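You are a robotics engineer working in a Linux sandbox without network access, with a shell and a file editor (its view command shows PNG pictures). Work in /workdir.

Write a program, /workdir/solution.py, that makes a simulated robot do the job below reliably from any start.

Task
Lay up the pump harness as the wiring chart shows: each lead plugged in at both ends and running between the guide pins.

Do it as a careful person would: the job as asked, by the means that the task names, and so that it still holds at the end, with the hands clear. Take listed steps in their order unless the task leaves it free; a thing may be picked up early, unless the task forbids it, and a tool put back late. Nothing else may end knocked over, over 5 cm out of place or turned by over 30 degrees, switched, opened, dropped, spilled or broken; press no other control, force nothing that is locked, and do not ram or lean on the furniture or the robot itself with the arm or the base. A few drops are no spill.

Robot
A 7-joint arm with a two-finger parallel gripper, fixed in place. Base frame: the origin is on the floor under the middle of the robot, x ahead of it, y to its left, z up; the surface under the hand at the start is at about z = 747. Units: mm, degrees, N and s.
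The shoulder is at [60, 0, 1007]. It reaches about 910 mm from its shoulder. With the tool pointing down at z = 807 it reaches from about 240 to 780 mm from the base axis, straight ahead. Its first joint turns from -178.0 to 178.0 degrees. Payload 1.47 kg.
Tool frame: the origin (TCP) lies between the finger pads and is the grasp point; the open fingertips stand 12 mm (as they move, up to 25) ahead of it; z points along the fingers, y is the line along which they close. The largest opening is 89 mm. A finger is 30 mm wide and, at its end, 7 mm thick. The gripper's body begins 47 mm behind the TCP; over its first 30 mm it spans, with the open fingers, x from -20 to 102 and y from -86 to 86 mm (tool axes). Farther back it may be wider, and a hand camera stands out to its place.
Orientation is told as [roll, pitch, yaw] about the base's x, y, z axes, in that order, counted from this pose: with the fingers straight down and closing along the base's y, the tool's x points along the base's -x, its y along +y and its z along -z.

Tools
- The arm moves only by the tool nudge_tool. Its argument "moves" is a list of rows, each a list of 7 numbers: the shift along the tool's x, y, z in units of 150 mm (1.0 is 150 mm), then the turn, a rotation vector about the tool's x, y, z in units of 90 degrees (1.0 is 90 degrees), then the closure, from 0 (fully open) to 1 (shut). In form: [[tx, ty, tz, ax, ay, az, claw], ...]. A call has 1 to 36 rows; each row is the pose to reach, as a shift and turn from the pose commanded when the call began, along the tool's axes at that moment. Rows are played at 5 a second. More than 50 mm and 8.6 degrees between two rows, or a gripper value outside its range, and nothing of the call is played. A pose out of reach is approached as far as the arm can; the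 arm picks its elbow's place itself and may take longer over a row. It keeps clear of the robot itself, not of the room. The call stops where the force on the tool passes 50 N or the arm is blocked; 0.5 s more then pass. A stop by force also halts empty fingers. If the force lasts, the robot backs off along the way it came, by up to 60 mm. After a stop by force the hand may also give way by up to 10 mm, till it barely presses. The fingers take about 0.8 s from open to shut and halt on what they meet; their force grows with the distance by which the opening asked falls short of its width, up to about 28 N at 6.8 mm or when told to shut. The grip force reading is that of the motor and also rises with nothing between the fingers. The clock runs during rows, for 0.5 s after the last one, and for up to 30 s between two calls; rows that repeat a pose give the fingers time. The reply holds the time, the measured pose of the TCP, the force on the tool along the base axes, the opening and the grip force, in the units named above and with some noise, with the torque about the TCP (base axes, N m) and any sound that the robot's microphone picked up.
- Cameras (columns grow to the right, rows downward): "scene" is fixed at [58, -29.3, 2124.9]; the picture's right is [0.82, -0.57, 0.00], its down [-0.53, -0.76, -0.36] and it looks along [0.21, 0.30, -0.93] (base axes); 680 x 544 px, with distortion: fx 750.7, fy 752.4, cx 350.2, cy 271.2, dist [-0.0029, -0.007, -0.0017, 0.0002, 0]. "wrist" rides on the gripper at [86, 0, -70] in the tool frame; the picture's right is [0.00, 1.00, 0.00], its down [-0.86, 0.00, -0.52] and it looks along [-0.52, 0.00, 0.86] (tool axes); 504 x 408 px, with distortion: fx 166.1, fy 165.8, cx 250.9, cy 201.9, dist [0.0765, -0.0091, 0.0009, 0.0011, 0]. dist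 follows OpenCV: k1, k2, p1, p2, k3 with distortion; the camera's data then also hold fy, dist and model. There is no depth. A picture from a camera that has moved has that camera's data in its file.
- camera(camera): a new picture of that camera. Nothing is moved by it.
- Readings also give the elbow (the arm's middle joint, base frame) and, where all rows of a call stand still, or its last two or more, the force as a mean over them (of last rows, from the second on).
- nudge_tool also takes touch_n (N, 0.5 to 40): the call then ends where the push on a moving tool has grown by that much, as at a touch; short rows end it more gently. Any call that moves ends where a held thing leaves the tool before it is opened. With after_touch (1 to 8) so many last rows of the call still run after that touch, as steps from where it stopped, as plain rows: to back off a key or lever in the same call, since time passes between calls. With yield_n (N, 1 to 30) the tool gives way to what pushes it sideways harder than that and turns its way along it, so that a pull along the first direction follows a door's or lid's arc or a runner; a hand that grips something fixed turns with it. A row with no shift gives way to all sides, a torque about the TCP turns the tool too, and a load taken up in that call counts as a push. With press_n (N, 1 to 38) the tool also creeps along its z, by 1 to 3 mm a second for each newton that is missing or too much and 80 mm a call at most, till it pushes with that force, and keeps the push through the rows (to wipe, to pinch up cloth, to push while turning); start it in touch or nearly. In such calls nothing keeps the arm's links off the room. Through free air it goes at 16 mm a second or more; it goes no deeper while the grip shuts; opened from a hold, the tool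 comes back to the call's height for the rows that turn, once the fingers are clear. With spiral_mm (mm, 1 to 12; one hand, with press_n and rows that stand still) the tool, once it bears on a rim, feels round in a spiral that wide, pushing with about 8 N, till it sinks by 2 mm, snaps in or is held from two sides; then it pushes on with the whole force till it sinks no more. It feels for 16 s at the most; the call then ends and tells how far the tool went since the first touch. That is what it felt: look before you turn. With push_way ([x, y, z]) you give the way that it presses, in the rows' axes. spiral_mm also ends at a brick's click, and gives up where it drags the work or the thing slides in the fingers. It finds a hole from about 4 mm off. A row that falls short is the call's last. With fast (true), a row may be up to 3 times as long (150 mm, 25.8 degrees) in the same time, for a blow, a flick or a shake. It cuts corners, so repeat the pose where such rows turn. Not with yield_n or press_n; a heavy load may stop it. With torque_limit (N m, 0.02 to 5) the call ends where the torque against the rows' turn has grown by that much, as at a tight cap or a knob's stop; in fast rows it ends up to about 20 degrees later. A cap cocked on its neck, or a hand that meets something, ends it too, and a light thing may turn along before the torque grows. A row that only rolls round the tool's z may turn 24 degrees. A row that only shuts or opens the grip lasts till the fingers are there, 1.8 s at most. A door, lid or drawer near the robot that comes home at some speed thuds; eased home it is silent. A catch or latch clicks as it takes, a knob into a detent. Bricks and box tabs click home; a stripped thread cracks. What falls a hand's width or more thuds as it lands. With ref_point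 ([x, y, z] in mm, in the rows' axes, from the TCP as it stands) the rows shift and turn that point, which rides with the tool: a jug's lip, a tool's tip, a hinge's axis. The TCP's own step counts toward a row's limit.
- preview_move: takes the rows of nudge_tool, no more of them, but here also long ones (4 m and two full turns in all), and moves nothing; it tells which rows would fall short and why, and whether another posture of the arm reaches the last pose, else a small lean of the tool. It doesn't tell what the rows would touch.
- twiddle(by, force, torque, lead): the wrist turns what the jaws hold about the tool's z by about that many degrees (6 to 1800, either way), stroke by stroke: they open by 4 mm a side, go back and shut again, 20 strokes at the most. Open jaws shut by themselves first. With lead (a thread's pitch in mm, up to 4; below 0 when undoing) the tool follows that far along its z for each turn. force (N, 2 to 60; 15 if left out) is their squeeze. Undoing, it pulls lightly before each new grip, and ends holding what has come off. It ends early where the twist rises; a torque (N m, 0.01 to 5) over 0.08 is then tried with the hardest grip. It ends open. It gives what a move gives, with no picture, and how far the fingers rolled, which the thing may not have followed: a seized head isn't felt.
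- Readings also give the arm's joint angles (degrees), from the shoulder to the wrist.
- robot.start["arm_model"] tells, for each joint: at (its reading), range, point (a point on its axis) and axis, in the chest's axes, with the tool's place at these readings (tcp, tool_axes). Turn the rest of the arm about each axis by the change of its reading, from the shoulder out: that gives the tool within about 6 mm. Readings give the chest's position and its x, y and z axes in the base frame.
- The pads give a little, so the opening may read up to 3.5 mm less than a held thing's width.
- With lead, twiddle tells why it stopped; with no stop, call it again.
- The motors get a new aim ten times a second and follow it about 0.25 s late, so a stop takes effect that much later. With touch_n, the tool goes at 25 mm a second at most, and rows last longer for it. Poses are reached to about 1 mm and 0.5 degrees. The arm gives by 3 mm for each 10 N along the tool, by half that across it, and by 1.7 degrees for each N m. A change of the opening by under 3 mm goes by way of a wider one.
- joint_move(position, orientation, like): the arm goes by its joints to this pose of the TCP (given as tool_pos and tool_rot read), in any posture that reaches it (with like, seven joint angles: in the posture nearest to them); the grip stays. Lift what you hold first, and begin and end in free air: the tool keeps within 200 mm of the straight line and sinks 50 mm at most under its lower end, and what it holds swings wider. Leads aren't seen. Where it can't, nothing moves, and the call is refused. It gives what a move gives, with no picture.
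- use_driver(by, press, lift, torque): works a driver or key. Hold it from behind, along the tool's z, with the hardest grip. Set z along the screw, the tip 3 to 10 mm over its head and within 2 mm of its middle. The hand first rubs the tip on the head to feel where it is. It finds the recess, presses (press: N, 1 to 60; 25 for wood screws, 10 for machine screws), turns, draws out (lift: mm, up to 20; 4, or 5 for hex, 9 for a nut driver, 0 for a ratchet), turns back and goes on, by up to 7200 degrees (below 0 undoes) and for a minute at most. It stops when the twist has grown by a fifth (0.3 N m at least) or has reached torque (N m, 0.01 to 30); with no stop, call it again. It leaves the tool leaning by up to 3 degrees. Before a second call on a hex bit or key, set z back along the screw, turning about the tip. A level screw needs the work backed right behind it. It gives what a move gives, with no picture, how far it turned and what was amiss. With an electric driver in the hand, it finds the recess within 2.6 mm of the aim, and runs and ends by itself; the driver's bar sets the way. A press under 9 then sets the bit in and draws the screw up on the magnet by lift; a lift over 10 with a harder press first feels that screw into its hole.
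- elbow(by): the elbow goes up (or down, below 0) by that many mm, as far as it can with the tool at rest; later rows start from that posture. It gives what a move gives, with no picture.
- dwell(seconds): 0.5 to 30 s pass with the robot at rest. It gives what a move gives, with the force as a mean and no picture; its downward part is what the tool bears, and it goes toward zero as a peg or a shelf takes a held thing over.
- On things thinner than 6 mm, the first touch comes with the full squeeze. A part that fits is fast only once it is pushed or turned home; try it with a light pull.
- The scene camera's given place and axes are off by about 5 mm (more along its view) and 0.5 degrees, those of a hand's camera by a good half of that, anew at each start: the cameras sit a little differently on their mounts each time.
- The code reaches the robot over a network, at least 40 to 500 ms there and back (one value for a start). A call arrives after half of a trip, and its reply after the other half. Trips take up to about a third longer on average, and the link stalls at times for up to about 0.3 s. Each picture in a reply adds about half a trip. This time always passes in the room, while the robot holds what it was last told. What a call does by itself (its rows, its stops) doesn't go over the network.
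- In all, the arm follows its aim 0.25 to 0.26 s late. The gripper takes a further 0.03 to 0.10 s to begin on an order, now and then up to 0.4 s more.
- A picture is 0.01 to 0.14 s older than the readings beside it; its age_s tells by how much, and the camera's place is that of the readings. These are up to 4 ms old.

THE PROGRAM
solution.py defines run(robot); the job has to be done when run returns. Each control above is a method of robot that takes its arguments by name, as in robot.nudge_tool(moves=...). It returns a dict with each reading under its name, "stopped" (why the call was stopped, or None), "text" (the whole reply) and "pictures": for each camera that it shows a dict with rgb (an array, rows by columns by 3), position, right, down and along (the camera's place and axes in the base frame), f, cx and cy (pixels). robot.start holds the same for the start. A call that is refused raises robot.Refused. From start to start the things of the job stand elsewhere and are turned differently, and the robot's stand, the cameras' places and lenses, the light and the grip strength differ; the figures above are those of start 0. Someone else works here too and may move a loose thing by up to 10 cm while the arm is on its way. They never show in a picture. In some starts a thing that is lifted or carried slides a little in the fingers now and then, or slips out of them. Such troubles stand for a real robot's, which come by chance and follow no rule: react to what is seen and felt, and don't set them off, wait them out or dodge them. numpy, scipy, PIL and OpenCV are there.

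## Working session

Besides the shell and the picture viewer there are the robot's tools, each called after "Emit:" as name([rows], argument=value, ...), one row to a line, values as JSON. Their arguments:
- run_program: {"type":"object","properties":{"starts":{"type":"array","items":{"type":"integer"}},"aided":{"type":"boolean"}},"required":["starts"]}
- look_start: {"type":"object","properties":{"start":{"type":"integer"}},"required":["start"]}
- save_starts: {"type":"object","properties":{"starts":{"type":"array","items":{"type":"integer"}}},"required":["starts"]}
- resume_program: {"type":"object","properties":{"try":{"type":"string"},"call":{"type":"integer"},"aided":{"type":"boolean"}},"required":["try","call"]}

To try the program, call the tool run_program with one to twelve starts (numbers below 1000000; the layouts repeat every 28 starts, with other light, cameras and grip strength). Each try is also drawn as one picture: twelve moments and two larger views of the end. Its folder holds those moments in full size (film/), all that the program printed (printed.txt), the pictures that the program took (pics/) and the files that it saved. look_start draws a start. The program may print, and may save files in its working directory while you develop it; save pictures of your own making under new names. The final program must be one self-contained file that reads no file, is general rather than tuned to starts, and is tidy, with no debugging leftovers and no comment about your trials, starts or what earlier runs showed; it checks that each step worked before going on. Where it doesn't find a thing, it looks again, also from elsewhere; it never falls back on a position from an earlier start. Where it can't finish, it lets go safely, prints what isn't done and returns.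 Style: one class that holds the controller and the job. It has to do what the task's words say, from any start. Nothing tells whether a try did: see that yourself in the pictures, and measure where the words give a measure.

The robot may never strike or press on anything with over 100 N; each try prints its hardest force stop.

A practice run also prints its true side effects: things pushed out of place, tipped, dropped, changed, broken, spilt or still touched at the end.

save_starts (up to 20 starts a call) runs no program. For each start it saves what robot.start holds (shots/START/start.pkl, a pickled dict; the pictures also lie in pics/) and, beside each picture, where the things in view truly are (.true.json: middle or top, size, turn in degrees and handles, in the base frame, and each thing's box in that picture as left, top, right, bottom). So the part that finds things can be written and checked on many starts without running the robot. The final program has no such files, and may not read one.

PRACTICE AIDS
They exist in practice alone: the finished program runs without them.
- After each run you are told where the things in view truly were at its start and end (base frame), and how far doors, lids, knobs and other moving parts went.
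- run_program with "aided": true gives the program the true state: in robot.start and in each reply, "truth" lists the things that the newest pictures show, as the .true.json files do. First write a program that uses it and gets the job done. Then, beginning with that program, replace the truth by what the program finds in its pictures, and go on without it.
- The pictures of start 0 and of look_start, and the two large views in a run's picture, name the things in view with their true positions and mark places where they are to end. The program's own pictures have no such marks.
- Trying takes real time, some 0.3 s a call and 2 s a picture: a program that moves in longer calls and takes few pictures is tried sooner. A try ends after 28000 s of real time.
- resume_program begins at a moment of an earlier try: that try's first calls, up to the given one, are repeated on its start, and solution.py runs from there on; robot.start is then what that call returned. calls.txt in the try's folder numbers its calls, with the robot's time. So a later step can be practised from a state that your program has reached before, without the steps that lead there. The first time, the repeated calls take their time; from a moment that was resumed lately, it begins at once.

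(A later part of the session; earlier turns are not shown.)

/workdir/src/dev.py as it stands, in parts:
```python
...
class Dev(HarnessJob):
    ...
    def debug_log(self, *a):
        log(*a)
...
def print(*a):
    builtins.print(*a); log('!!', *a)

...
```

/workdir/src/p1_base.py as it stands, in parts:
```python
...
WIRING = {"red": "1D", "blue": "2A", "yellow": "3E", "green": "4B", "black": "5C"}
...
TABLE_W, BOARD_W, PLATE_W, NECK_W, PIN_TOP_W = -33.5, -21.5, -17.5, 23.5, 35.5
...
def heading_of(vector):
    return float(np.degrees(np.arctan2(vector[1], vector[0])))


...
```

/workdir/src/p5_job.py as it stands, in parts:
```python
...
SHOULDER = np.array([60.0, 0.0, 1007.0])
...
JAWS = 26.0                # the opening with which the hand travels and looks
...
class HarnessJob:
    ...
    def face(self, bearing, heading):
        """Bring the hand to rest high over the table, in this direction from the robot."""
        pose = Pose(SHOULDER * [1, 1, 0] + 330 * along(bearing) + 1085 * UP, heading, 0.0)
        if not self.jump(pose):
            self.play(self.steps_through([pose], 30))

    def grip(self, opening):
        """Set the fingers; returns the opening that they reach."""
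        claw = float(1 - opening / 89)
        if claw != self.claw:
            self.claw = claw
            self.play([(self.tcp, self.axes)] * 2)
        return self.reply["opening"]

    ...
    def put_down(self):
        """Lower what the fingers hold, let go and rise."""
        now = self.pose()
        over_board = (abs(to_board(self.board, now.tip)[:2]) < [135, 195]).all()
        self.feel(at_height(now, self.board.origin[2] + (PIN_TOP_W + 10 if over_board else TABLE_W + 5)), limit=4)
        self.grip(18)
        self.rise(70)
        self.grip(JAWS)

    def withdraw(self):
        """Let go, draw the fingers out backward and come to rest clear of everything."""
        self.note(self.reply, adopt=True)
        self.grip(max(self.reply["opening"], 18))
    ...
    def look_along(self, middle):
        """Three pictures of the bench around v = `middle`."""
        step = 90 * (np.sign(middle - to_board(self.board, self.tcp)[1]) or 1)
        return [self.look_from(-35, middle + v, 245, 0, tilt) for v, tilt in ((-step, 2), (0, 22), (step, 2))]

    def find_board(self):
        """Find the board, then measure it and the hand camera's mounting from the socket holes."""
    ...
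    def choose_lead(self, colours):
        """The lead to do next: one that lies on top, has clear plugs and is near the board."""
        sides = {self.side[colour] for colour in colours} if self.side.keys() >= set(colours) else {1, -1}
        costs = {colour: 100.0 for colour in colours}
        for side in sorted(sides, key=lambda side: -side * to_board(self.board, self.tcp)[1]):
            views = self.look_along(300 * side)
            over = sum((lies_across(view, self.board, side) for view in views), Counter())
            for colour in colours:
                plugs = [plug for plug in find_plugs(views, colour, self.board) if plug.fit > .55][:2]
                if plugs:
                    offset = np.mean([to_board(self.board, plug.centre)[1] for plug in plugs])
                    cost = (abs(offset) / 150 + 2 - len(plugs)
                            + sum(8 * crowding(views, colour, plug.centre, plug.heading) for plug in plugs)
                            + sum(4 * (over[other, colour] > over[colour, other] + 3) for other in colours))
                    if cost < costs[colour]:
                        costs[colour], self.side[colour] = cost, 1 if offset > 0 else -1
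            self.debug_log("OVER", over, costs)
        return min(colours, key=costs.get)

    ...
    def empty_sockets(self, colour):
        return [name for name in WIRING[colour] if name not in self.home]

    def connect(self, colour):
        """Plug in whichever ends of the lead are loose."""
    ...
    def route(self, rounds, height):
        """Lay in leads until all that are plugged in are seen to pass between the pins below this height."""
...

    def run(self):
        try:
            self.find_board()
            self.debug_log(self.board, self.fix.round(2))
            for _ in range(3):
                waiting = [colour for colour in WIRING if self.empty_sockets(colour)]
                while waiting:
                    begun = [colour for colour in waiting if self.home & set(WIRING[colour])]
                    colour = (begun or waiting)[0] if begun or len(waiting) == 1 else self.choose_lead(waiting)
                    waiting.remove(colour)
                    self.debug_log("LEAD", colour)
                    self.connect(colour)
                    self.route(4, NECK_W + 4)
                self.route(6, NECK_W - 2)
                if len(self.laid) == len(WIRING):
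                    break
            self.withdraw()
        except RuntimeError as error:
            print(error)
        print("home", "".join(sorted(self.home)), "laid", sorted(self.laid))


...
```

```bash
cd /workdir && cat src/p1_base.py src/p2_board.py src/dev.py
```

```text
"""Lay up the pump harness: plug in five leads and lay each between the guide pins.

Lengths are in mm, angles in degrees.  Board coordinates have their origin at the
guide, level with the tops of the sockets: u runs toward sockets 1 and A, v toward
the numbered strip, w upward.
"""
import re
from collections import Counter, namedtuple
from itertools import cycle
from types import SimpleNamespace

import cv2
import numpy as np
from scipy import ndimage, optimize, sparse
from scipy.sparse.csgraph import dijkstra
from scipy.spatial import cKDTree
from scipy.spatial.transform import Rotation

# The wiring chart: colour of the lead, and its two sockets.
WIRING = {"red": "1D", "blue": "2A", "yellow": "3E", "green": "4B", "black": "5C"}

SOCKETS = {name: np.array([76.0 - 38 * i, v, 0.0])
           for names, v in (("12345", 135), ("ABCDE", -135)) for i, name in enumerate(names)}
SOCKET_Z = 773.0           # first guess at the height of the sockets; it is measured later
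TABLE_W, BOARD_W, PLATE_W, NECK_W, PIN_TOP_W = -33.5, -21.5, -17.5, 23.5, 35.5
SEATED_W, BOOT_TOP_W = 12.0, 35.0          # the middle and the top of a plug that is fully home
LEAD_LENGTH = 450.0
PINS = np.array([(u, 0.0, w) for u in (-13, 13) for w in np.arange(PLATE_W, PIN_TOP_W + 3, 2)])
HUES = {"red": -1, "orange": -42, "yellow": -84, "green": -150, "blue": 125}

UP = np.array([0.0, 0.0, 1.0])
CAMERA = np.array([86.0, 0.0, -70.0])      # the hand camera, in the tool frame
TOOL_DOWN = np.diag([-1.0, 1.0, -1.0])     # the tool's axes at roll, pitch and yaw of zero
FINGERTIP = 25.0                           # how far the nearly shut fingertips lead the TCP


# ---------------------------------------------------------------- geometry

def unit(vector):
    return np.asarray(vector, float) / np.linalg.norm(vector)


def wrap(angle):
    return (angle + 180) % 360 - 180


def ramp(value, low, high):
    """0 at `low`, 1 at `high`, linear in between."""
    return np.clip((value - low) / (high - low), 0, 1)


def along(heading, pitch=0.0):
    """Unit vector with this heading, rising by `pitch`."""
    h, p = np.radians(heading), np.radians(pitch)
    return np.stack(np.broadcast_arrays(np.cos(h) * np.cos(p), np.sin(h) * np.cos(p), np.sin(p)), -1)


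def heading_of(vector):
    return float(np.degrees(np.arctan2(vector[1], vector[0])))


def pitch_of(vector):
    return float(np.degrees(np.arctan2(vector[2], np.hypot(vector[0], vector[1]))))


def turn(axis, angle):
    return Rotation.from_euler(axis, angle, degrees=True).as_matrix()


def to_base(board, points):
    return np.asarray(points, float) @ turn("z", board.yaw).T + board.origin


def to_board(board, points):
    return (np.asarray(points, float) - board.origin) @ turn("z", board.yaw)


def ground(points):
    """The height of what is built or lies under these board points: table, board or socket row."""
    u, v = abs(points[..., 0]), abs(points[..., 1])
    return np.where((u < 96) & (v > 108) & (v < 155), 0.0, np.where((u < 116) & (v < 176), BOARD_W, TABLE_W))


def grid(*axes):
    return np.stack(np.meshgrid(*axes, indexing="ij"), -1)


# ---------------------------------------------------------------- pictures

def make_view(picture, opening=None):
    """A picture with its camera and colour maps; `opening` masks the fingers in a hand picture."""
    left, _, right = np.linalg.svd(np.array([picture["right"], picture["down"], picture["along"]], float))
    view = SimpleNamespace(origin=np.array(picture["position"], float), axes=left @ right,
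                           focal=np.array([picture["f"], picture.get("fy", picture["f"])], float),
                           centre=np.array([picture["cx"], picture["cy"]], float),
                           dist=np.array(picture.get("dist", np.zeros(5)), float))
    rgb = np.asarray(picture["rgb"], np.float32)
    view.clear = np.ones(rgb.shape[:2], np.float32)
    if opening is not None:
        edge = np.array([(.11, .05), (.17, .18), (.21, .38), (.29, .48), (.55, .66), (.82, .74), (9, .78), (9, 9)])
        edge[:, 0] += opening * np.array([.0047, .0048, .0054, .0066, .008, .009, 0, 0])
        outline = np.vstack([edge, edge[::-1] * [-1, 1]]) * view.focal + view.centre
        cv2.fillPoly(view.clear, [np.round(outline).astype(np.int32)], 0)

    logs = np.log(rgb + 8)
    maps = np.dstack([logs[..., 0] - logs[..., 1], logs[..., 2] - logs[..., 1], logs.mean(-1)])
    usable = maps[view.clear > 0]
    maps -= np.median(usable[usable[:, 2] >= np.median(usable[:, 2])], axis=0)
    view.tint, view.light = maps[..., :2].copy(), maps[..., 2].copy()
    view.strength = np.hypot(maps[..., 0], maps[..., 1])
    hue = np.degrees(np.arctan2(maps[..., 1], maps[..., 0]))
    view.colour = {name: ramp(view.strength, .18, .5) * ramp(abs(wrap(hue - centre)), width + 14, width) * view.clear
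                   for (name, centre), width in zip(HUES.items(), (16, 12, 16, 24, 24))}
    around = cv2.morphologyEx(cv2.GaussianBlur(view.light, (0, 0), 1), cv2.MORPH_CLOSE, np.ones((31, 31), np.uint8))
    darkness = -np.maximum(view.light, view.light - around)
    neutral = ramp(view.strength, .42, .26) * view.clear
    view.dark = ramp(darkness, .45, 1.0) * view.clear
    view.colour["black"] = view.dark * neutral

    # A black plug's glossy faces are no darker than its shadow, but the shadow keeps the table's warm tint.
    coolness = np.clip(128 + 200 * cv2.GaussianBlur(maps[..., 1] - maps[..., 0], (0, 0), .7), 0, 255).astype(np.uint8)
    coolness = np.clip((coolness - cv2.medianBlur(coolness, 51).astype(np.float32)) / 200, -.05, .18)
    view.plastic = {**view.colour, "black": ramp(darkness + 6 * coolness, .9, 1.5) * ramp(darkness, .2, .4) * neutral}
    return view


def corrected(view, fix):
    """The view with its camera turned (fix[:3]) and shifted (fix[3:]) in its own axes."""
    axes = Rotation.from_rotvec(fix[:3], degrees=True).as_matrix() @ view.axes
    return SimpleNamespace(**{**vars(view), "axes": axes, "origin": view.origin + fix[3:] @ view.axes})


def project(view, points):
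    """Pixels of base-frame points; far outside the picture for points that it cannot show."""
    local = (np.asarray(points, float) - view.origin) @ view.axes.T
    depth = np.maximum(local[..., 2], 1e-3)
    x, y = local[..., 0] / depth, local[..., 1] / depth
    r = x * x + y * y
    k1, k2, p1, p2, k3 = view.dist
    gain = 1 + r * (k1 + r * (k2 + r * k3))
    flat = np.stack([x * gain + 2 * p1 * x * y + p2 * (r + 2 * x * x),
                     y * gain + 2 * p2 * x * y + p1 * (r + 2 * y * y)], -1)
    return np.where((r < 4.5)[..., None], flat * view.focal + view.centre, -1000.0)


def on_plane(view, pixels, z):
    """The points at height z that these pixels show."""
    matrix = np.array([[view.focal[0], 0, view.centre[0]], [0, view.focal[1], view.centre[1]], [0, 0, 1]])
    flat = cv2.undistortPoints(np.asarray(pixels, float).reshape(-1, 1, 2), matrix, view.dist).reshape(-1, 2)
    rays = np.c_[flat, np.ones(len(flat))] @ view.axes
    return view.origin + rays * ((z - view.origin[2]) / np.minimum(rays[:, 2], -1e-3))[:, None]


def sample(image, pixels, outside=0.0):
    """Interpolated values of a one-channel map at pixels of any shape."""
    flat = pixels.reshape(-1, 2).astype(np.float32)
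    padded = np.vstack([flat, np.zeros((-len(flat) % 1024, 2), np.float32)]).reshape(-1, 1024, 2)
    values = cv2.remap(np.asarray(image, np.float32), padded, None, cv2.INTER_LINEAR, borderValue=outside)
    return values.ravel()[:len(flat)].reshape(pixels.shape[:-1])


# ---------------------------------------------------------------- the board

def spot_board(view):
    """The board's rough pose, from its orange guide plate, blue blocks and grey strip: (score, board)."""
    orange = cv2.GaussianBlur(view.colour["orange"], (0, 0), 1.5)
    count, labels = cv2.connectedComponents((orange > .15).astype(np.uint8))
    if count < 2:
        return 0.0, None
    index = np.arange(1, count)
    largest = index[np.argsort(-ndimage.sum(orange, labels, index))[:25]]
    centres = np.array(ndimage.center_of_mass(orange, labels, largest))[:, ::-1]
    rows = np.array([76.0, 38, 0, -38, -76])
    blocks = grid(np.r_[rows - 9, rows + 9], [-146.0, -128], [0.0]).reshape(-1, 3)
    strip = grid(np.r_[rows - 10, rows + 10], [131.0, 145], [0.0]).reshape(-1, 3)
    white = grid([-85.0, -50, 50, 85], [-45.0, -20, 20, 45], [BOARD_W]).reshape(-1, 3)
    beyond = np.array([[106.0, -132, 0], [-106, -132, 0], [106, 132, 0], [-106, 132, 0]])
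    yaws = np.arange(-180, 180, 1.5)
    turns = turn("z", yaws[:, None])
    best = (0.0, None)
    for centre in on_plane(view, centres, SOCKET_Z + PLATE_W):
        if not 200 < np.hypot(*centre[:2]) < 900:
            continue
        origin = np.r_[centre[:2], SOCKET_Z]
        at_blocks, at_strip, at_white, at_beyond = (project(view, origin + np.einsum("nij,kj->nki", turns, points))
                                                    for points in (blocks, strip, white, beyond))
        level = np.median(sample(view.light, at_white, -2), axis=1)[:, None]
        grey = ramp(level - sample(view.light, at_strip, 2), .15, .35) * (sample(view.strength, at_strip) < .35)
        score = (sample(view.colour["blue"], at_blocks).mean(1) * (.2 + .8 * grey.mean(1))
                 * (1 - .3 * sample(view.colour["blue"], at_beyond).mean(1)) * ramp(level[:, 0], -.7, -.3))
        score = ndimage.uniform_filter1d(score, 3, mode="wrap")
        if score.max() > best[0]:
            best = (float(score.max()), SimpleNamespace(origin=origin, yaw=float(yaws[score.argmax()])))
    return best


def spot_holes(view, board):
    """Pixels of the socket holes that the view shows clearly, by socket name."""
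    step, radius = .5, 30
    offsets = np.arange(-radius, radius + 1) * step
    patch = grid(offsets, offsets, [0.0])[:, :, 0]
    distance = np.linalg.norm(patch[radius - 12:radius + 13, radius - 12:radius + 13], axis=-1)
    disc, ring = distance < 2.8, (distance > 4.3) & (distance < 6)
    kernel = (ring / ring.sum() - disc / disc.sum()).astype(np.float32)
    response = {}
    for name, socket in SOCKETS.items():
        pixels = project(view, to_base(board, socket + patch))
        if sample(view.clear, pixels).min() > .5:
            response[name] = cv2.filter2D(np.exp(sample(view.light, pixels)), -1, kernel)
            response[name] /= np.median(np.exp(sample(view.light, pixels)))
    if len(response) < 4:
        return {}

    def cell(name, du, dv, spin):
        shift = (turn("z", spin) @ SOCKETS[name] - SOCKETS[name])[:2]
        return [np.clip(np.round((d + s) / step).astype(int) + radius, 5, 2 * radius - 5) for d, s in zip((du, dv), shift)]

    du, dv = np.meshgrid(np.arange(-9, 9.1, .5), np.arange(-9, 9.1, .5), indexing="ij")
    spins = np.arange(-3, 3.1, .25)
    total = np.array([sum(np.clip(r[tuple(cell(name, du, dv, spin))], 0, .5) for name, r in response.items())
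                      for spin in spins])
    k, i, j = np.unravel_index(total.argmax(), total.shape)
    holes = {}
    for name, r in response.items():
        a, b = cell(name, du[i, j], dv[i, j], spins[k])
        window = r[a - 5:a + 6, b - 5:b + 6]
        if window[2:-2, 2:-2].max() >= max(window.max(), .16):
            centre = np.array(ndimage.center_of_mass(np.maximum(window - .7 * window.max(), 0)))
            offset = (centre + [a - 5 - radius, b - 5 - radius]) * step
            holes[name] = project(view, to_base(board, SOCKETS[name] + np.r_[offset, 0]))
    return holes


def fit_board(views, board):
    """Fit the board's pose and the hand camera's mounting to the holes: (board, fix, holes used)."""
    def unpack(x):
        return SimpleNamespace(origin=x[:3], yaw=float(x[3])), x[4:]

    def misses(x):
        pose, fix = unpack(x)
        return np.vstack([project(corrected(view, fix), to_base(pose, [SOCKETS[name] for name in holes]))
                          - list(holes.values()) for view, holes in seen])

    def residuals(x):
        return np.r_[misses(x).ravel() / .4, x[4:7] / .5, x[7:] / 4]

    x = np.r_[board.origin, board.yaw, np.zeros(6)]
    for loss in ("soft_l1", "soft_l1", "cauchy"):
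        pose, fix = unpack(x)
        seen = [(view, spot_holes(corrected(view, fix), pose)) for view in views]
        seen = [(view, holes) for view, holes in seen if holes]
        if not seen:
            return board, np.zeros(6), 0
        x = optimize.least_squares(residuals, x, loss=loss, f_scale=1.5, x_scale="jac").x
    return *unpack(x), int((np.linalg.norm(misses(x), axis=1) < 1).sum())




import pickle, time, traceback
np.set_printoptions(suppress=True)
LOG = open('log.txt', 'w', buffering=1)
def log(*a):
    builtins.print(*a, file=LOG)


class Spy:
    """Logs every call (development only)."""
    def __init__(self, robot):
        self.r = robot; self.start = robot.start; self.Refused = robot.Refused; self.truth = robot.start.get('truth', []); self.n = self.pic = 0
    def __getattr__(self, name):
        def call(**kw):
            rep = getattr(self.r, name)(**kw); self.n += 1
            if name == 'camera':
                self.truth = rep.get('truth', []); self.pic += 1
                log('  . pic', self.pic, kw['camera'])
            else:
                t = [x for x in rep['text'].split('\n') if not x.startswith(('chest', 'joints allow', 'ft_t', 'grip_f', 'stops so', 'joint angles', 'clock', 'tool_rot'))]
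                log('  .', self.n, '%.0fs' % rep['clock'], name[:5], len(kw.get('moves', [])), {k: v for k, v in kw.items() if k in ('touch_n', 'press_n')} or '', ';'.join(t).replace('contact_force', 'F').replace('tool_pos', 'P').replace('opening', 'op'), np.round(rep['joint angles']).astype(int).tolist())
            return rep
        return call


class Dev(HarnessJob):
    def debug_plug(self, colour, *plugs):
        T = [t for t in self.robot.truth if t['name'] == colour + ' harness plug']
        for q in plugs:
            s = 'PLUG %s fit %.2f at %s h %.0f p %.0f' % (colour, q.fit, to_board(self.board, q.centre).round(), q.heading - self.board.yaw, q.pitch)
            if T:
                t = min(T, key=lambda t: np.linalg.norm(q.centre - t['centre'])); e = q.centre - t['centre']
                s += ' ERR along %.1f side %.1f z %.1f head %.0f tilt %s' % (e @ along(q.heading), e @ along(q.heading + 90), e[2], (q.heading - t.get('yaw', 0)) % 180 - 90, t.get('tilt'))
            log(s)
    def debug_measure(self, colour, plug, n, *fits):
        self.debug_plug(colour, *fits)
        pickle.dump((self.board, self.fix, colour, plug, n, self.robot.pic, [t for t in self.robot.truth if t['name'] == colour + ' harness plug']), open('meas%03d.pkl' % self.robot.pic, 'wb'))
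    def debug_paths(self, paths):
        log('PATHS', ' | '.join('%s:%s' % (c[:3], None if p is None else '%d x%s u%d' % (2 * len(p), crossings(p).round().astype(int).tolist(), 2 * (p[8:-8, 3] < .45).sum())) for c, p in paths.items()))
        pickle.dump((self.board, self.fix, paths, self.robot.pic), open('paths%03d.pkl' % self.robot.pic, 'wb'))
    def debug_hang(self):
        self.robot.camera(camera='scene')
        T = [t for t in self.robot.truth if t['name'] == self.colour + ' harness plug']
        log('HANG tip', to_board(self.board, self.pose().tip).round(), 'h', round(self.pose().heading - self.board.yaw), [(to_board(self.board, t['centre']).round().tolist(), t.get('tilt')) for t in T if t['centre'][2] < self.tcp[2] - 70])
    def connect(self, colour):
        self.colour = colour; HarnessJob.connect(self, colour)
    def debug_log(self, *a):
        log(*a)
    def debug_snap(self, camera='wrist'):
        self.robot.camera(camera=camera)


import builtins
def print(*a):
    builtins.print(*a); log('!!', *a)

def run(robot):
    j = Dev(Spy(robot))
    try: j.run()
    except Exception as e:
        log(traceback.format_exc()); print('CRASH', repr(e))
```

```bash
cd /workdir && cat src/p3_plug.py src/p4_cable.py; cat ev.sh lg.sh bd.sh
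```

```text
# ---------------------------------------------------------------- plugs

def plug_fit(views, colour, centres, axes):
    """How well plugs with these middles and axes (pin to cable) explain the views: 0 to 1 for each."""
    total, weight = 0, 0
    for view in views:
        sight = centres - view.origin
        sight /= np.linalg.norm(sight, axis=1, keepdims=True)
        cos = abs((sight * axes).sum(1))
        side = np.cross(axes, sight)
        sin = np.linalg.norm(side, axis=1)
        side /= sin[:, None] + 1e-9
        forward = np.cross(sight, side)

        def look(image, stations, widths, rim=0.0, extra=0.0):
            """Mean of a map over points given along the plug's axis and across its outline."""
            s, t = grid(np.asarray(stations, float), np.asarray(widths, float)).reshape(-1, 2).T
            p = sin[:, None] * s + cos[:, None] * rim * np.sqrt(np.maximum(36 - t * t, 0)) + extra
            points = centres[:, None] + p[..., None] * forward[:, None] + t[:, None] * side[:, None]
            return sample(image, project(view, points)).mean(1)

        own = view.plastic[colour]
        body = look(own, [-10, -5, 0, 5, 10], [-4.5, -2, 2, 4.5])
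        flanks = look(own, [-10, -5, 0, 5, 10], [-8.5, 8.5])
        pin_end = look(own, [-13], [-4, 4], -1, 1.5) - look(own, [-13], [-4.5, 0, 4.5], -1, -2)
        boot_end = look(own, [13], [-4.7, 4.7], 1, -1.5) - look(own, [13], [-5.5, 5.5], 1, 3)
        boot = look(view.dark, [17, 19, 21], [-1, 1]) * (1 if colour == "black" else 1 - look(own, [17, 19], [0]))
        cable = look(own, [26, 29], [0]) - look(own, [-21, -26, -29], [0])
        ground = ramp(np.maximum(look(view.light, [-20, 0, 20], [-18]), look(view.light, [-20, 0, 20], [18])), -.8, -.45)
        shown = look(view.clear, [-20, 0, 25], [-8, 8]) > .99
        total += shown * ground * body * (.3 * (1 - flanks) + .2 * pin_end + .1 * boot_end + .25 * boot + .15 * cable)
        weight += shown
    return total / np.maximum(weight, .75 * len(views))


def resting_height(pitch):
    """The height of a plug's middle over what its pin end rests on."""
    sin, cos = np.sin(np.radians(pitch)), np.cos(np.radians(pitch))
    return np.maximum(13 * abs(sin) + 6 * cos, 23 * sin + 2 * cos)


def refine_plug(views, colour, start, spread, floor=None):
    """The best plug near `start` = (x, y, z, heading, pitch), within about `spread`, resting on `floor` if given."""
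    best, spread = np.array(start, float), np.array(spread, float)
    steps = np.random.default_rng(0).normal(size=(9, 300, 5))
    for batch in steps:
        trials = best + batch * spread
        if floor is not None:
            trials[:, 2] = floor + resting_height(trials[:, 4])
        fit = plug_fit(views, colour, trials[:, :3], along(trials[:, 3], trials[:, 4]))
        elite = trials[np.argsort(-fit)[:25]]
        best, spread = elite.mean(0), .8 * elite.std(0) + .25 * spread
    fit = plug_fit(views, colour, best[None, :3], along(best[3], best[4])[None])[0]
    return SimpleNamespace(centre=best[:3], heading=wrap(best[3]), pitch=best[4], fit=float(fit))


def spot_plugs(view, colour, z, near, reach):
    """Plugs of this colour lying at about height z within `reach` of a point, the likeliest first."""
    span = np.arange(-reach, reach + 1, 2.0)
    plane = grid(near[0] + span, near[1] + span, [z])[:, :, 0]
    flat = sample(view.plastic[colour], project(view, plane))
    thick = cv2.GaussianBlur(flat, (0, 0), 1.8) - cv2.GaussianBlur(flat, (0, 0), 8)
    peaks = (thick == ndimage.maximum_filter(thick, 3)) & (thick > .25)
    spots = plane[peaks][np.argsort(-thick[peaks])[:80]]
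    if not len(spots):
        return []
    poses = grid(np.arange(len(spots)), np.arange(0, 360, 12), [-6, -3, 0, 3, 6]).reshape(-1, 3)
    axes = along(poses[:, 1])
    centres = spots[poses[:, 0]] + axes * poses[:, 2:]
    fit = plug_fit([view], colour, centres, axes)
    plugs = []
    while len(plugs) < 5 and fit.max() > .25:
        k = fit.argmax()
        plugs.append(refine_plug([view], colour, [*centres[k], poses[k, 1], 0], [2, 2, 0, 7, 0]))
        offset = centres - centres[k]
        fit[np.hypot(offset @ axes[k] / 2.5, offset @ np.cross(axes[k], UP)) < 8] = 0
    return sorted(plugs, key=lambda plug: -plug.fit)


def find_plugs(views, colour, board, known=()):
    """Loose plugs of this colour on which the views agree, with those `known` already, the likeliest first."""
    table = board.origin[2] + TABLE_W
    found = list(known)
    for view in views:
        for seen in spot_plugs(view, colour, table + 6, view.origin, 330):
            rise, pitch = grid(np.arange(0, 70, 2.0), [0.0, 20, 40]).reshape(-1, 2).T
            ray = seen.centre - view.origin
            centres = seen.centre + np.outer(rise, ray / ray[2])
            fit = plug_fit(views, colour, centres, along(seen.heading, pitch)) - (rise + pitch) / 1000
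            k = fit.argmax()
            if fit[k] > .3:
                found.append(refine_plug(views, colour, [*centres[k], seen.heading, pitch[k]], [2, 2, 1, 8, 6]))
    plugs = []
    for plug in sorted(found, key=lambda plug: -plug.fit):
        place = to_board(board, plug.centre)
        upright = place[2] > -8 and min(np.hypot(*(place - socket)[:2]) for socket in SOCKETS.values()) < 16
        if (plug.fit > .45 and place[0] < 190 and place[2] > ground(place) and not upright
                and all(np.linalg.norm(plug.centre - other.centre) > 15 for other in plugs)):
            plugs.append(plug)
    return plugs


def crowding(views, colour, centre, heading, scale=1.0):
    """How much of other leads lies where the fingers would come down beside a plug."""
    s, t = scale * grid(np.arange(-12, 23, 2.0), [-17.0, -14, -11, -8, 8, 11, 14, 17]).reshape(-1, 2).T
    points = centre + np.outer(s, along(heading)) + np.outer(t, along(heading + 90)) - 4 * UP
    return min(sum(sample(view.colour[other], project(view, points)).mean() for other in WIRING if other != colour)
               + 1 - sample(view.clear, project(view, points)).mean() for view in views)


# ---------------------------------------------------------------- cables

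def lies_across(view, board, side):
    """Counts by pair of colours (upper, lower) of places beside the board where one lead interrupts another."""
    plane = grid(np.arange(-220, 190, 1.5), side * np.arange(180, 640, 1.5), [TABLE_W + 3])[:, :, 0]
    pixels = project(view, to_base(board, plane))
    flat = {colour: sample(view.colour[colour], pixels) for colour in WIRING}
    ways = along(np.arange(0, 180, 6.0))[:, None, :2] / 1.5

    def both_sides(colour, cells, distances):
        """For each cell and direction, the least of a colour at these distances to either side."""
        steps = ways * np.r_[distances, np.negative(distances)][:, None]
        return sample(flat[colour], (cells[:, None, None] + steps)[..., ::-1]).min(-1)

    pairs = Counter()
    for upper in WIRING:
        for lower in WIRING:
            cells = np.argwhere((flat[upper] > .6) & (flat[lower] < .3) & (ndimage.maximum_filter(flat[lower], 9) > .5))
            if upper == lower or not len(cells):
                continue
            runs_on = both_sides(upper, cells, [4, 8, 12]).max(1)
            broken = np.max([both_sides(lower, cells, [gap, gap + 4, gap + 8]).max(1) for gap in (5, 8, 12)], axis=0)
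            pairs[upper, lower] = int((np.minimum(runs_on, broken) > .4).sum())
    return pairs


def strands(view):
    """For each colour, how surely each pixel shows a thin line of it, however faint."""
    levels = np.clip(128 + 100 * view.tint, 0, 255).round().astype(np.uint8)
    around = np.dstack([cv2.medianBlur(levels[..., k], 41) for k in (0, 1)]) / 100 - 1.28
    local = cv2.GaussianBlur(view.tint, (0, 0), .6) - around * ramp(np.linalg.norm(around, axis=-1, keepdims=True), .3, .2)
    strength, hue = np.hypot(local[..., 0], local[..., 1]), np.degrees(np.arctan2(local[..., 1], local[..., 0]))
    maps = {}
    for colour, (low, high) in {"red": (-12, 22), "yellow": (-96, -62), "green": (-172, -126), "blue": (98, 142)}.items():
        middle, width = (low + high) / 2, (high - low) / 2
        own = strength * ramp(abs(wrap(hue - middle)), width + 6, width)
        peak = cv2.dilate(own, np.ones((5, 5), np.uint8))
        maps[colour] = ramp(own / np.maximum(peak, .25), .25, .8) * view.clear
    maps["black"] = view.colour["black"]
    return {colour: own - .5 * cv2.morphologyEx(own, cv2.MORPH_OPEN, np.ones((13, 13))) for colour, own in maps.items()}


def carve(views, board, middle):
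    """For each colour, the places around v = `middle` where no view rules it out: (board points, support)."""
    cells = grid(np.arange(-240, 210, 3.0), middle + np.arange(-222, 223, 3.0), np.arange(TABLE_W + 2, 150, 3.0))
    cells = cells[cells[..., 2] > ground(cells)]
    spread = np.ones((3, 3), np.uint8)
    evidence = []
    for view in views:
        lines = strands(view)
        cover = np.max([*lines.values(), *view.colour.values()], axis=0)
        for x, y in project(view, to_base(board, PINS)):
            cv2.circle(cover, (round(x), round(y)), 2, 1.0, -1)
        doubt = np.maximum(.1 + .35 * cv2.dilate(cover, spread), .6 * (1 - view.clear))
        evidence.append({colour: np.maximum((own + cv2.dilate(own, spread)) / 2, doubt) for colour, own in lines.items()})

    def support(maps):
        return np.prod([sample(image, project(view, to_base(board, cells)), .6)
                        for view, image in zip(views, maps)], axis=0) ** (1 / len(views))

    cells = cells[support([np.max(list(maps.values()), axis=0) for maps in evidence]) > .5]
    cells = cells[sum(sample(view.clear, project(view, to_base(board, cells))) for view in views) > 1.5]
    found = {colour: support([maps[colour] for maps in evidence]) for colour in WIRING}
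    return {colour: (cells[values > .42], values[values > .42]) for colour, values in found.items()}


def trace(cells, support, start, end=None):
    """A cable's course through the carved places from `start` to `end`, or as far as it shows.

    Returns a row (u, v, w, support) for every 2 mm, or None."""
    ends = np.array([start] if end is None else [start, end], float)
    points, support = np.vstack([ends, cells]), np.r_[[.7] * len(ends), support]
    tree = cKDTree(points)
    links = [(k, near) for k, point in enumerate(ends) for near in tree.query_ball_point(point, 15) if near >= len(ends)]
    a, b = np.unique(np.vstack([tree.query_pairs(5.5, output_type="ndarray"), *links]), axis=0).T
    cost = support ** -5.0
    weights = np.linalg.norm(points[a] - points[b], axis=1) * (cost[a] + cost[b]) / 2

    # Stretches that do not show are bridged, at a price.
    sure = np.flatnonzero(support > .68)
    sure = sure[np.unique(np.round(points[sure] / 6), axis=0, return_index=True)[1]]
    c, d = sure[cKDTree(points[sure]).query_pairs(20 if end is None else 80, output_type="ndarray")].T
    gaps = np.linalg.norm(points[c] - points[d], axis=1)
    c, d, gaps = c[gaps > 6], d[gaps > 6], gaps[gaps > 6]
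    graph = sparse.coo_matrix((np.r_[weights, 60 * gaps] + .01, (np.r_[a, c], np.r_[b, d])), shape=(len(points),) * 2)
    distance, before = dijkstra(graph.tocsr(), directed=False, indices=0, return_predecessors=True)
    last = 1
    if end is None:
        run = np.zeros(len(points))
        for k in np.argsort(distance)[1:np.isfinite(distance).sum()]:
            run[k] = run[before[k]] + np.linalg.norm(points[k] - points[before[k]])
        last = np.argmax(np.where(run < LEAD_LENGTH, 8 * run - distance, -np.inf))
    if last == 0 or not np.isfinite(distance[last]):
        return None
    chain = [last]
    while chain[-1] != 0:
        chain.append(before[chain[-1]])
    path = points[chain[::-1]]
    for k, near in enumerate(tree.query_ball_point(path[1:-1], 5.5)):
        path[k + 1] = np.average(points[near], axis=0, weights=support[near] ** 8)
    run = np.r_[0, np.cumsum(np.linalg.norm(np.diff(path, axis=0), axis=1))]
    if run[-1] < 60:
        return None
    path = np.stack([np.interp(np.arange(0, run[-1], 2), run, path[:, k]) for k in range(3)], -1)
    path = ndimage.gaussian_filter1d(path, 2, axis=0, mode="nearest")
    return np.c_[path, [support[near].max(initial=0) for near in tree.query_ball_point(path, 3.5)]]


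def holds_on(path, places, cables):
    """Those of these places on a course that show well: (how awkward it is to grip there, index, heading, pitch)."""
    points, holds = path[:, :3], []
    for k in places:
        if 7 <= k < len(path) - 7 and (seen := path[k - 4:k + 5, 3].mean()) > .66:
            way = points[k + 7] - points[k - 7]
            heading, pitch = heading_of(way), pitch_of(way)
            offset = (np.vstack([points[abs(np.arange(len(path)) - k) > 20], *cables]) - points[k]) @ turn("z", heading)
            crowd = ((abs(offset[:, 0]) < 19) & (abs(offset[:, 1]) < 18) & (offset[:, 2] > -11)).sum()
            holds.append((crowd + 20 * (1 - seen) + abs(pitch) / 10 + 28 - np.linalg.norm(way), k, heading, pitch))
    return holds


def crossings(path):
    """Where the course crosses the plane of the guide pins: (u, w) for each crossing."""
    k = np.flatnonzero((path[:-1, 1] > 0) != (path[1:, 1] > 0))
    share = (path[k, 1] / (path[k, 1] - path[k + 1, 1]))[:, None]
    return (path[k] * (1 - share) + path[k + 1] * share)[:, [0, 2]]


def in_guide(path, height):
    """Whether the course shows over a lead's whole length and passes between the pins, below this height."""
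    if path is None or abs(2 * len(path) - LEAD_LENGTH) > 55 or 2 * (path[8:-8, 3] < .45).sum() > 45:
        return False
    return sum(abs(u) < 14.5 and w < height for u, w in crossings(path)) % 2 == 1


#!/bin/bash
# ev.sh run [pattern]: event lines
d=$(ls -d runs/${1}* | head -1)
awk '/\. pic/{p=$3} !/^  \./{print p": "$0} /left the tool|heard: (pop|thud)|out of reach/{print p": >>"$2,$3, ($0~/left the tool/?"SLIP":""), ($0~/pop/?"POP":""), ($0~/thud/?"THUD":""), ($0~/out of reach/?"OOR":"")}' $d/log.txt | grep -v -E 'OVER|namespace' | sed 's/SPOT.*\] \[/SPOT [/; s/\. / /g; s/\.\]/]/g; s/, / /g; s/  */ /g; s/ ERR.*//' | grep -E "${2:-.}" | awk '{k=$1; if($2=="PLUG"){ if(k==lk && lp=="PLUG"){buf=$0; next} else {if(buf!="")print buf; buf=$0}} else {if(buf!="")print buf; buf=""; print}; lk=k; lp=$2} END{if(buf!="")print buf}' | cut -c1-${W:-170}
#!/bin/bash
# lg.sh run pattern before after max
d=$(ls -d runs/${1}* | head -1)
sed 's/;elbow: \[[^]]*\]//; s/; the commanded pose[^[]*/ /; s/the force on the tool changed by as much as was asked/TOUCH/; s/;mean force[^;]*//; s/out of reach, approached as far as the arm can/OOR/; s/\.[0-9]\([],]\)/\1/g; s/, / /g; s/nudge //' $d/log.txt | grep -v '\. pic' | grep -E -B${3:-0} -A${4:-0} -m${5:-99} "$2" | cut -c1-${W:-230}
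#!/bin/bash
cd /workdir; cat src/p[1-9]*.py > solution.py; [ "$1" = final ] || cat src/dev.py >> solution.py; python3 -m py_compile solution.py
```

```bash
cd /workdir && python3 - <<'E'
import re
p='src/p5_job.py'; s=open(p).read()
old=s[s.index("    def run(self):"):s.index("def run(robot):")]
new='''    def lay_up(self):
        """Plug in and lay one lead after another, going over what is left up to three times."""
        for _ in range(3):
            waiting = [colour for colour in WIRING if self.empty_sockets(colour)]
            while waiting:
                begun = [colour for colour in waiting if self.home & set(WIRING[colour])]
                colour = (begun or waiting)[0] if begun or len(waiting) == 1 else self.choose_lead(waiting)
                waiting.remove(colour)
                self.debug_log("LEAD", colour)
                self.connect(colour)
                self.route(4, NECK_W + 4)
            self.route(6, NECK_W - 2)
            if len(self.laid) == len(WIRING):
                return

    def run(self):
        try:
            self.find_board()
            self.debug_log(self.board, self.fix.round(2))
            self.lay_up()
        except RuntimeError as error:
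            print(error)
        if self.board:
            self.withdraw()
        for colour in WIRING:
            if self.empty_sockets(colour):
                print(f"not done: the {colour} lead is not plugged into {' and '.join(self.empty_sockets(colour))}")
            elif colour not in self.laid:
                print(f"not done: the {colour} lead was not seen between the guide pins")
        print(f"{len(self.laid)} of {len(WIRING)} leads are plugged in and run between the guide pins")


'''
s=s.replace(old,new)
s=s.replace('''        self.grip(JAWS)
        self.face(heading_of(self.board.origin - SHOULDER), self.board.yaw)

    # ------------------------------------------------------------ looking''','''        self.grip(JAWS)
        with suppress(RuntimeError):
            self.face(heading_of(self.board.origin - SHOULDER), self.board.yaw)

    # ------------------------------------------------------------ looking''')
s=s.replace('''            views = self.look_along(300 * side)
            over =''','''            try:
                views = self.look_along(300 * side)
            except RuntimeError as error:
                print(error)
                self.withdraw()
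                continue
            over =''')
open(p,'w').write(s)
p='src/p1_base.py'; s=open(p).read()
s=s.replace("from itertools import cycle","from contextlib import suppress\nfrom itertools import cycle")
open(p,'w').write(s)
E
./bd.sh && sed -n 408,425p src/p5_job.py
```

```text
                choices.append((abs(swing) / 12 + 10 * crowding(views, colour, spot, heading, 2), swing, spot, heading))
        self.debug_log("SPOT", [(round(c[0], 1), c[1]) for c in choices], to_board(self.board, min(choices)[2]).round())
        return min(choices)[2:]

    def socket_pose(self, name, lift, back=0.0):
        """The hand pose with the held plug `lift` above home and `back` outside it, swung toward the robot as reach asks."""
        side = np.sign(SOCKETS[name][1])
        centre = to_base(self.board, SOCKETS[name] + UP * SEATED_W)
        poses = [plug_grip(centre, self.board.yaw - side * (90 - swing), 90, self.depth) for swing in range(6, 48, 2)]
        pose = next((pose for pose in poses if within_reach(shifted(pose, -BACK_OFF * along(pose.heading)))), poses[-1])
        return shifted(pose, lift * UP - back * along(pose.heading))

    def drape(self, name, mate, spot):
        """Lift the held plug till the lead hangs over its `mate`, land that on `spot`, and lead on to above socket `name`."""
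        over = at_height(self.socket_pose(name, 0), self.board.origin[2] + CRUISE_W - 15)._replace(tilt=50.0)

        def hanging_over(place):
            headings = over.heading + np.linspace(0, 1, 10) * wrap(self.board.yaw - over.heading)
```

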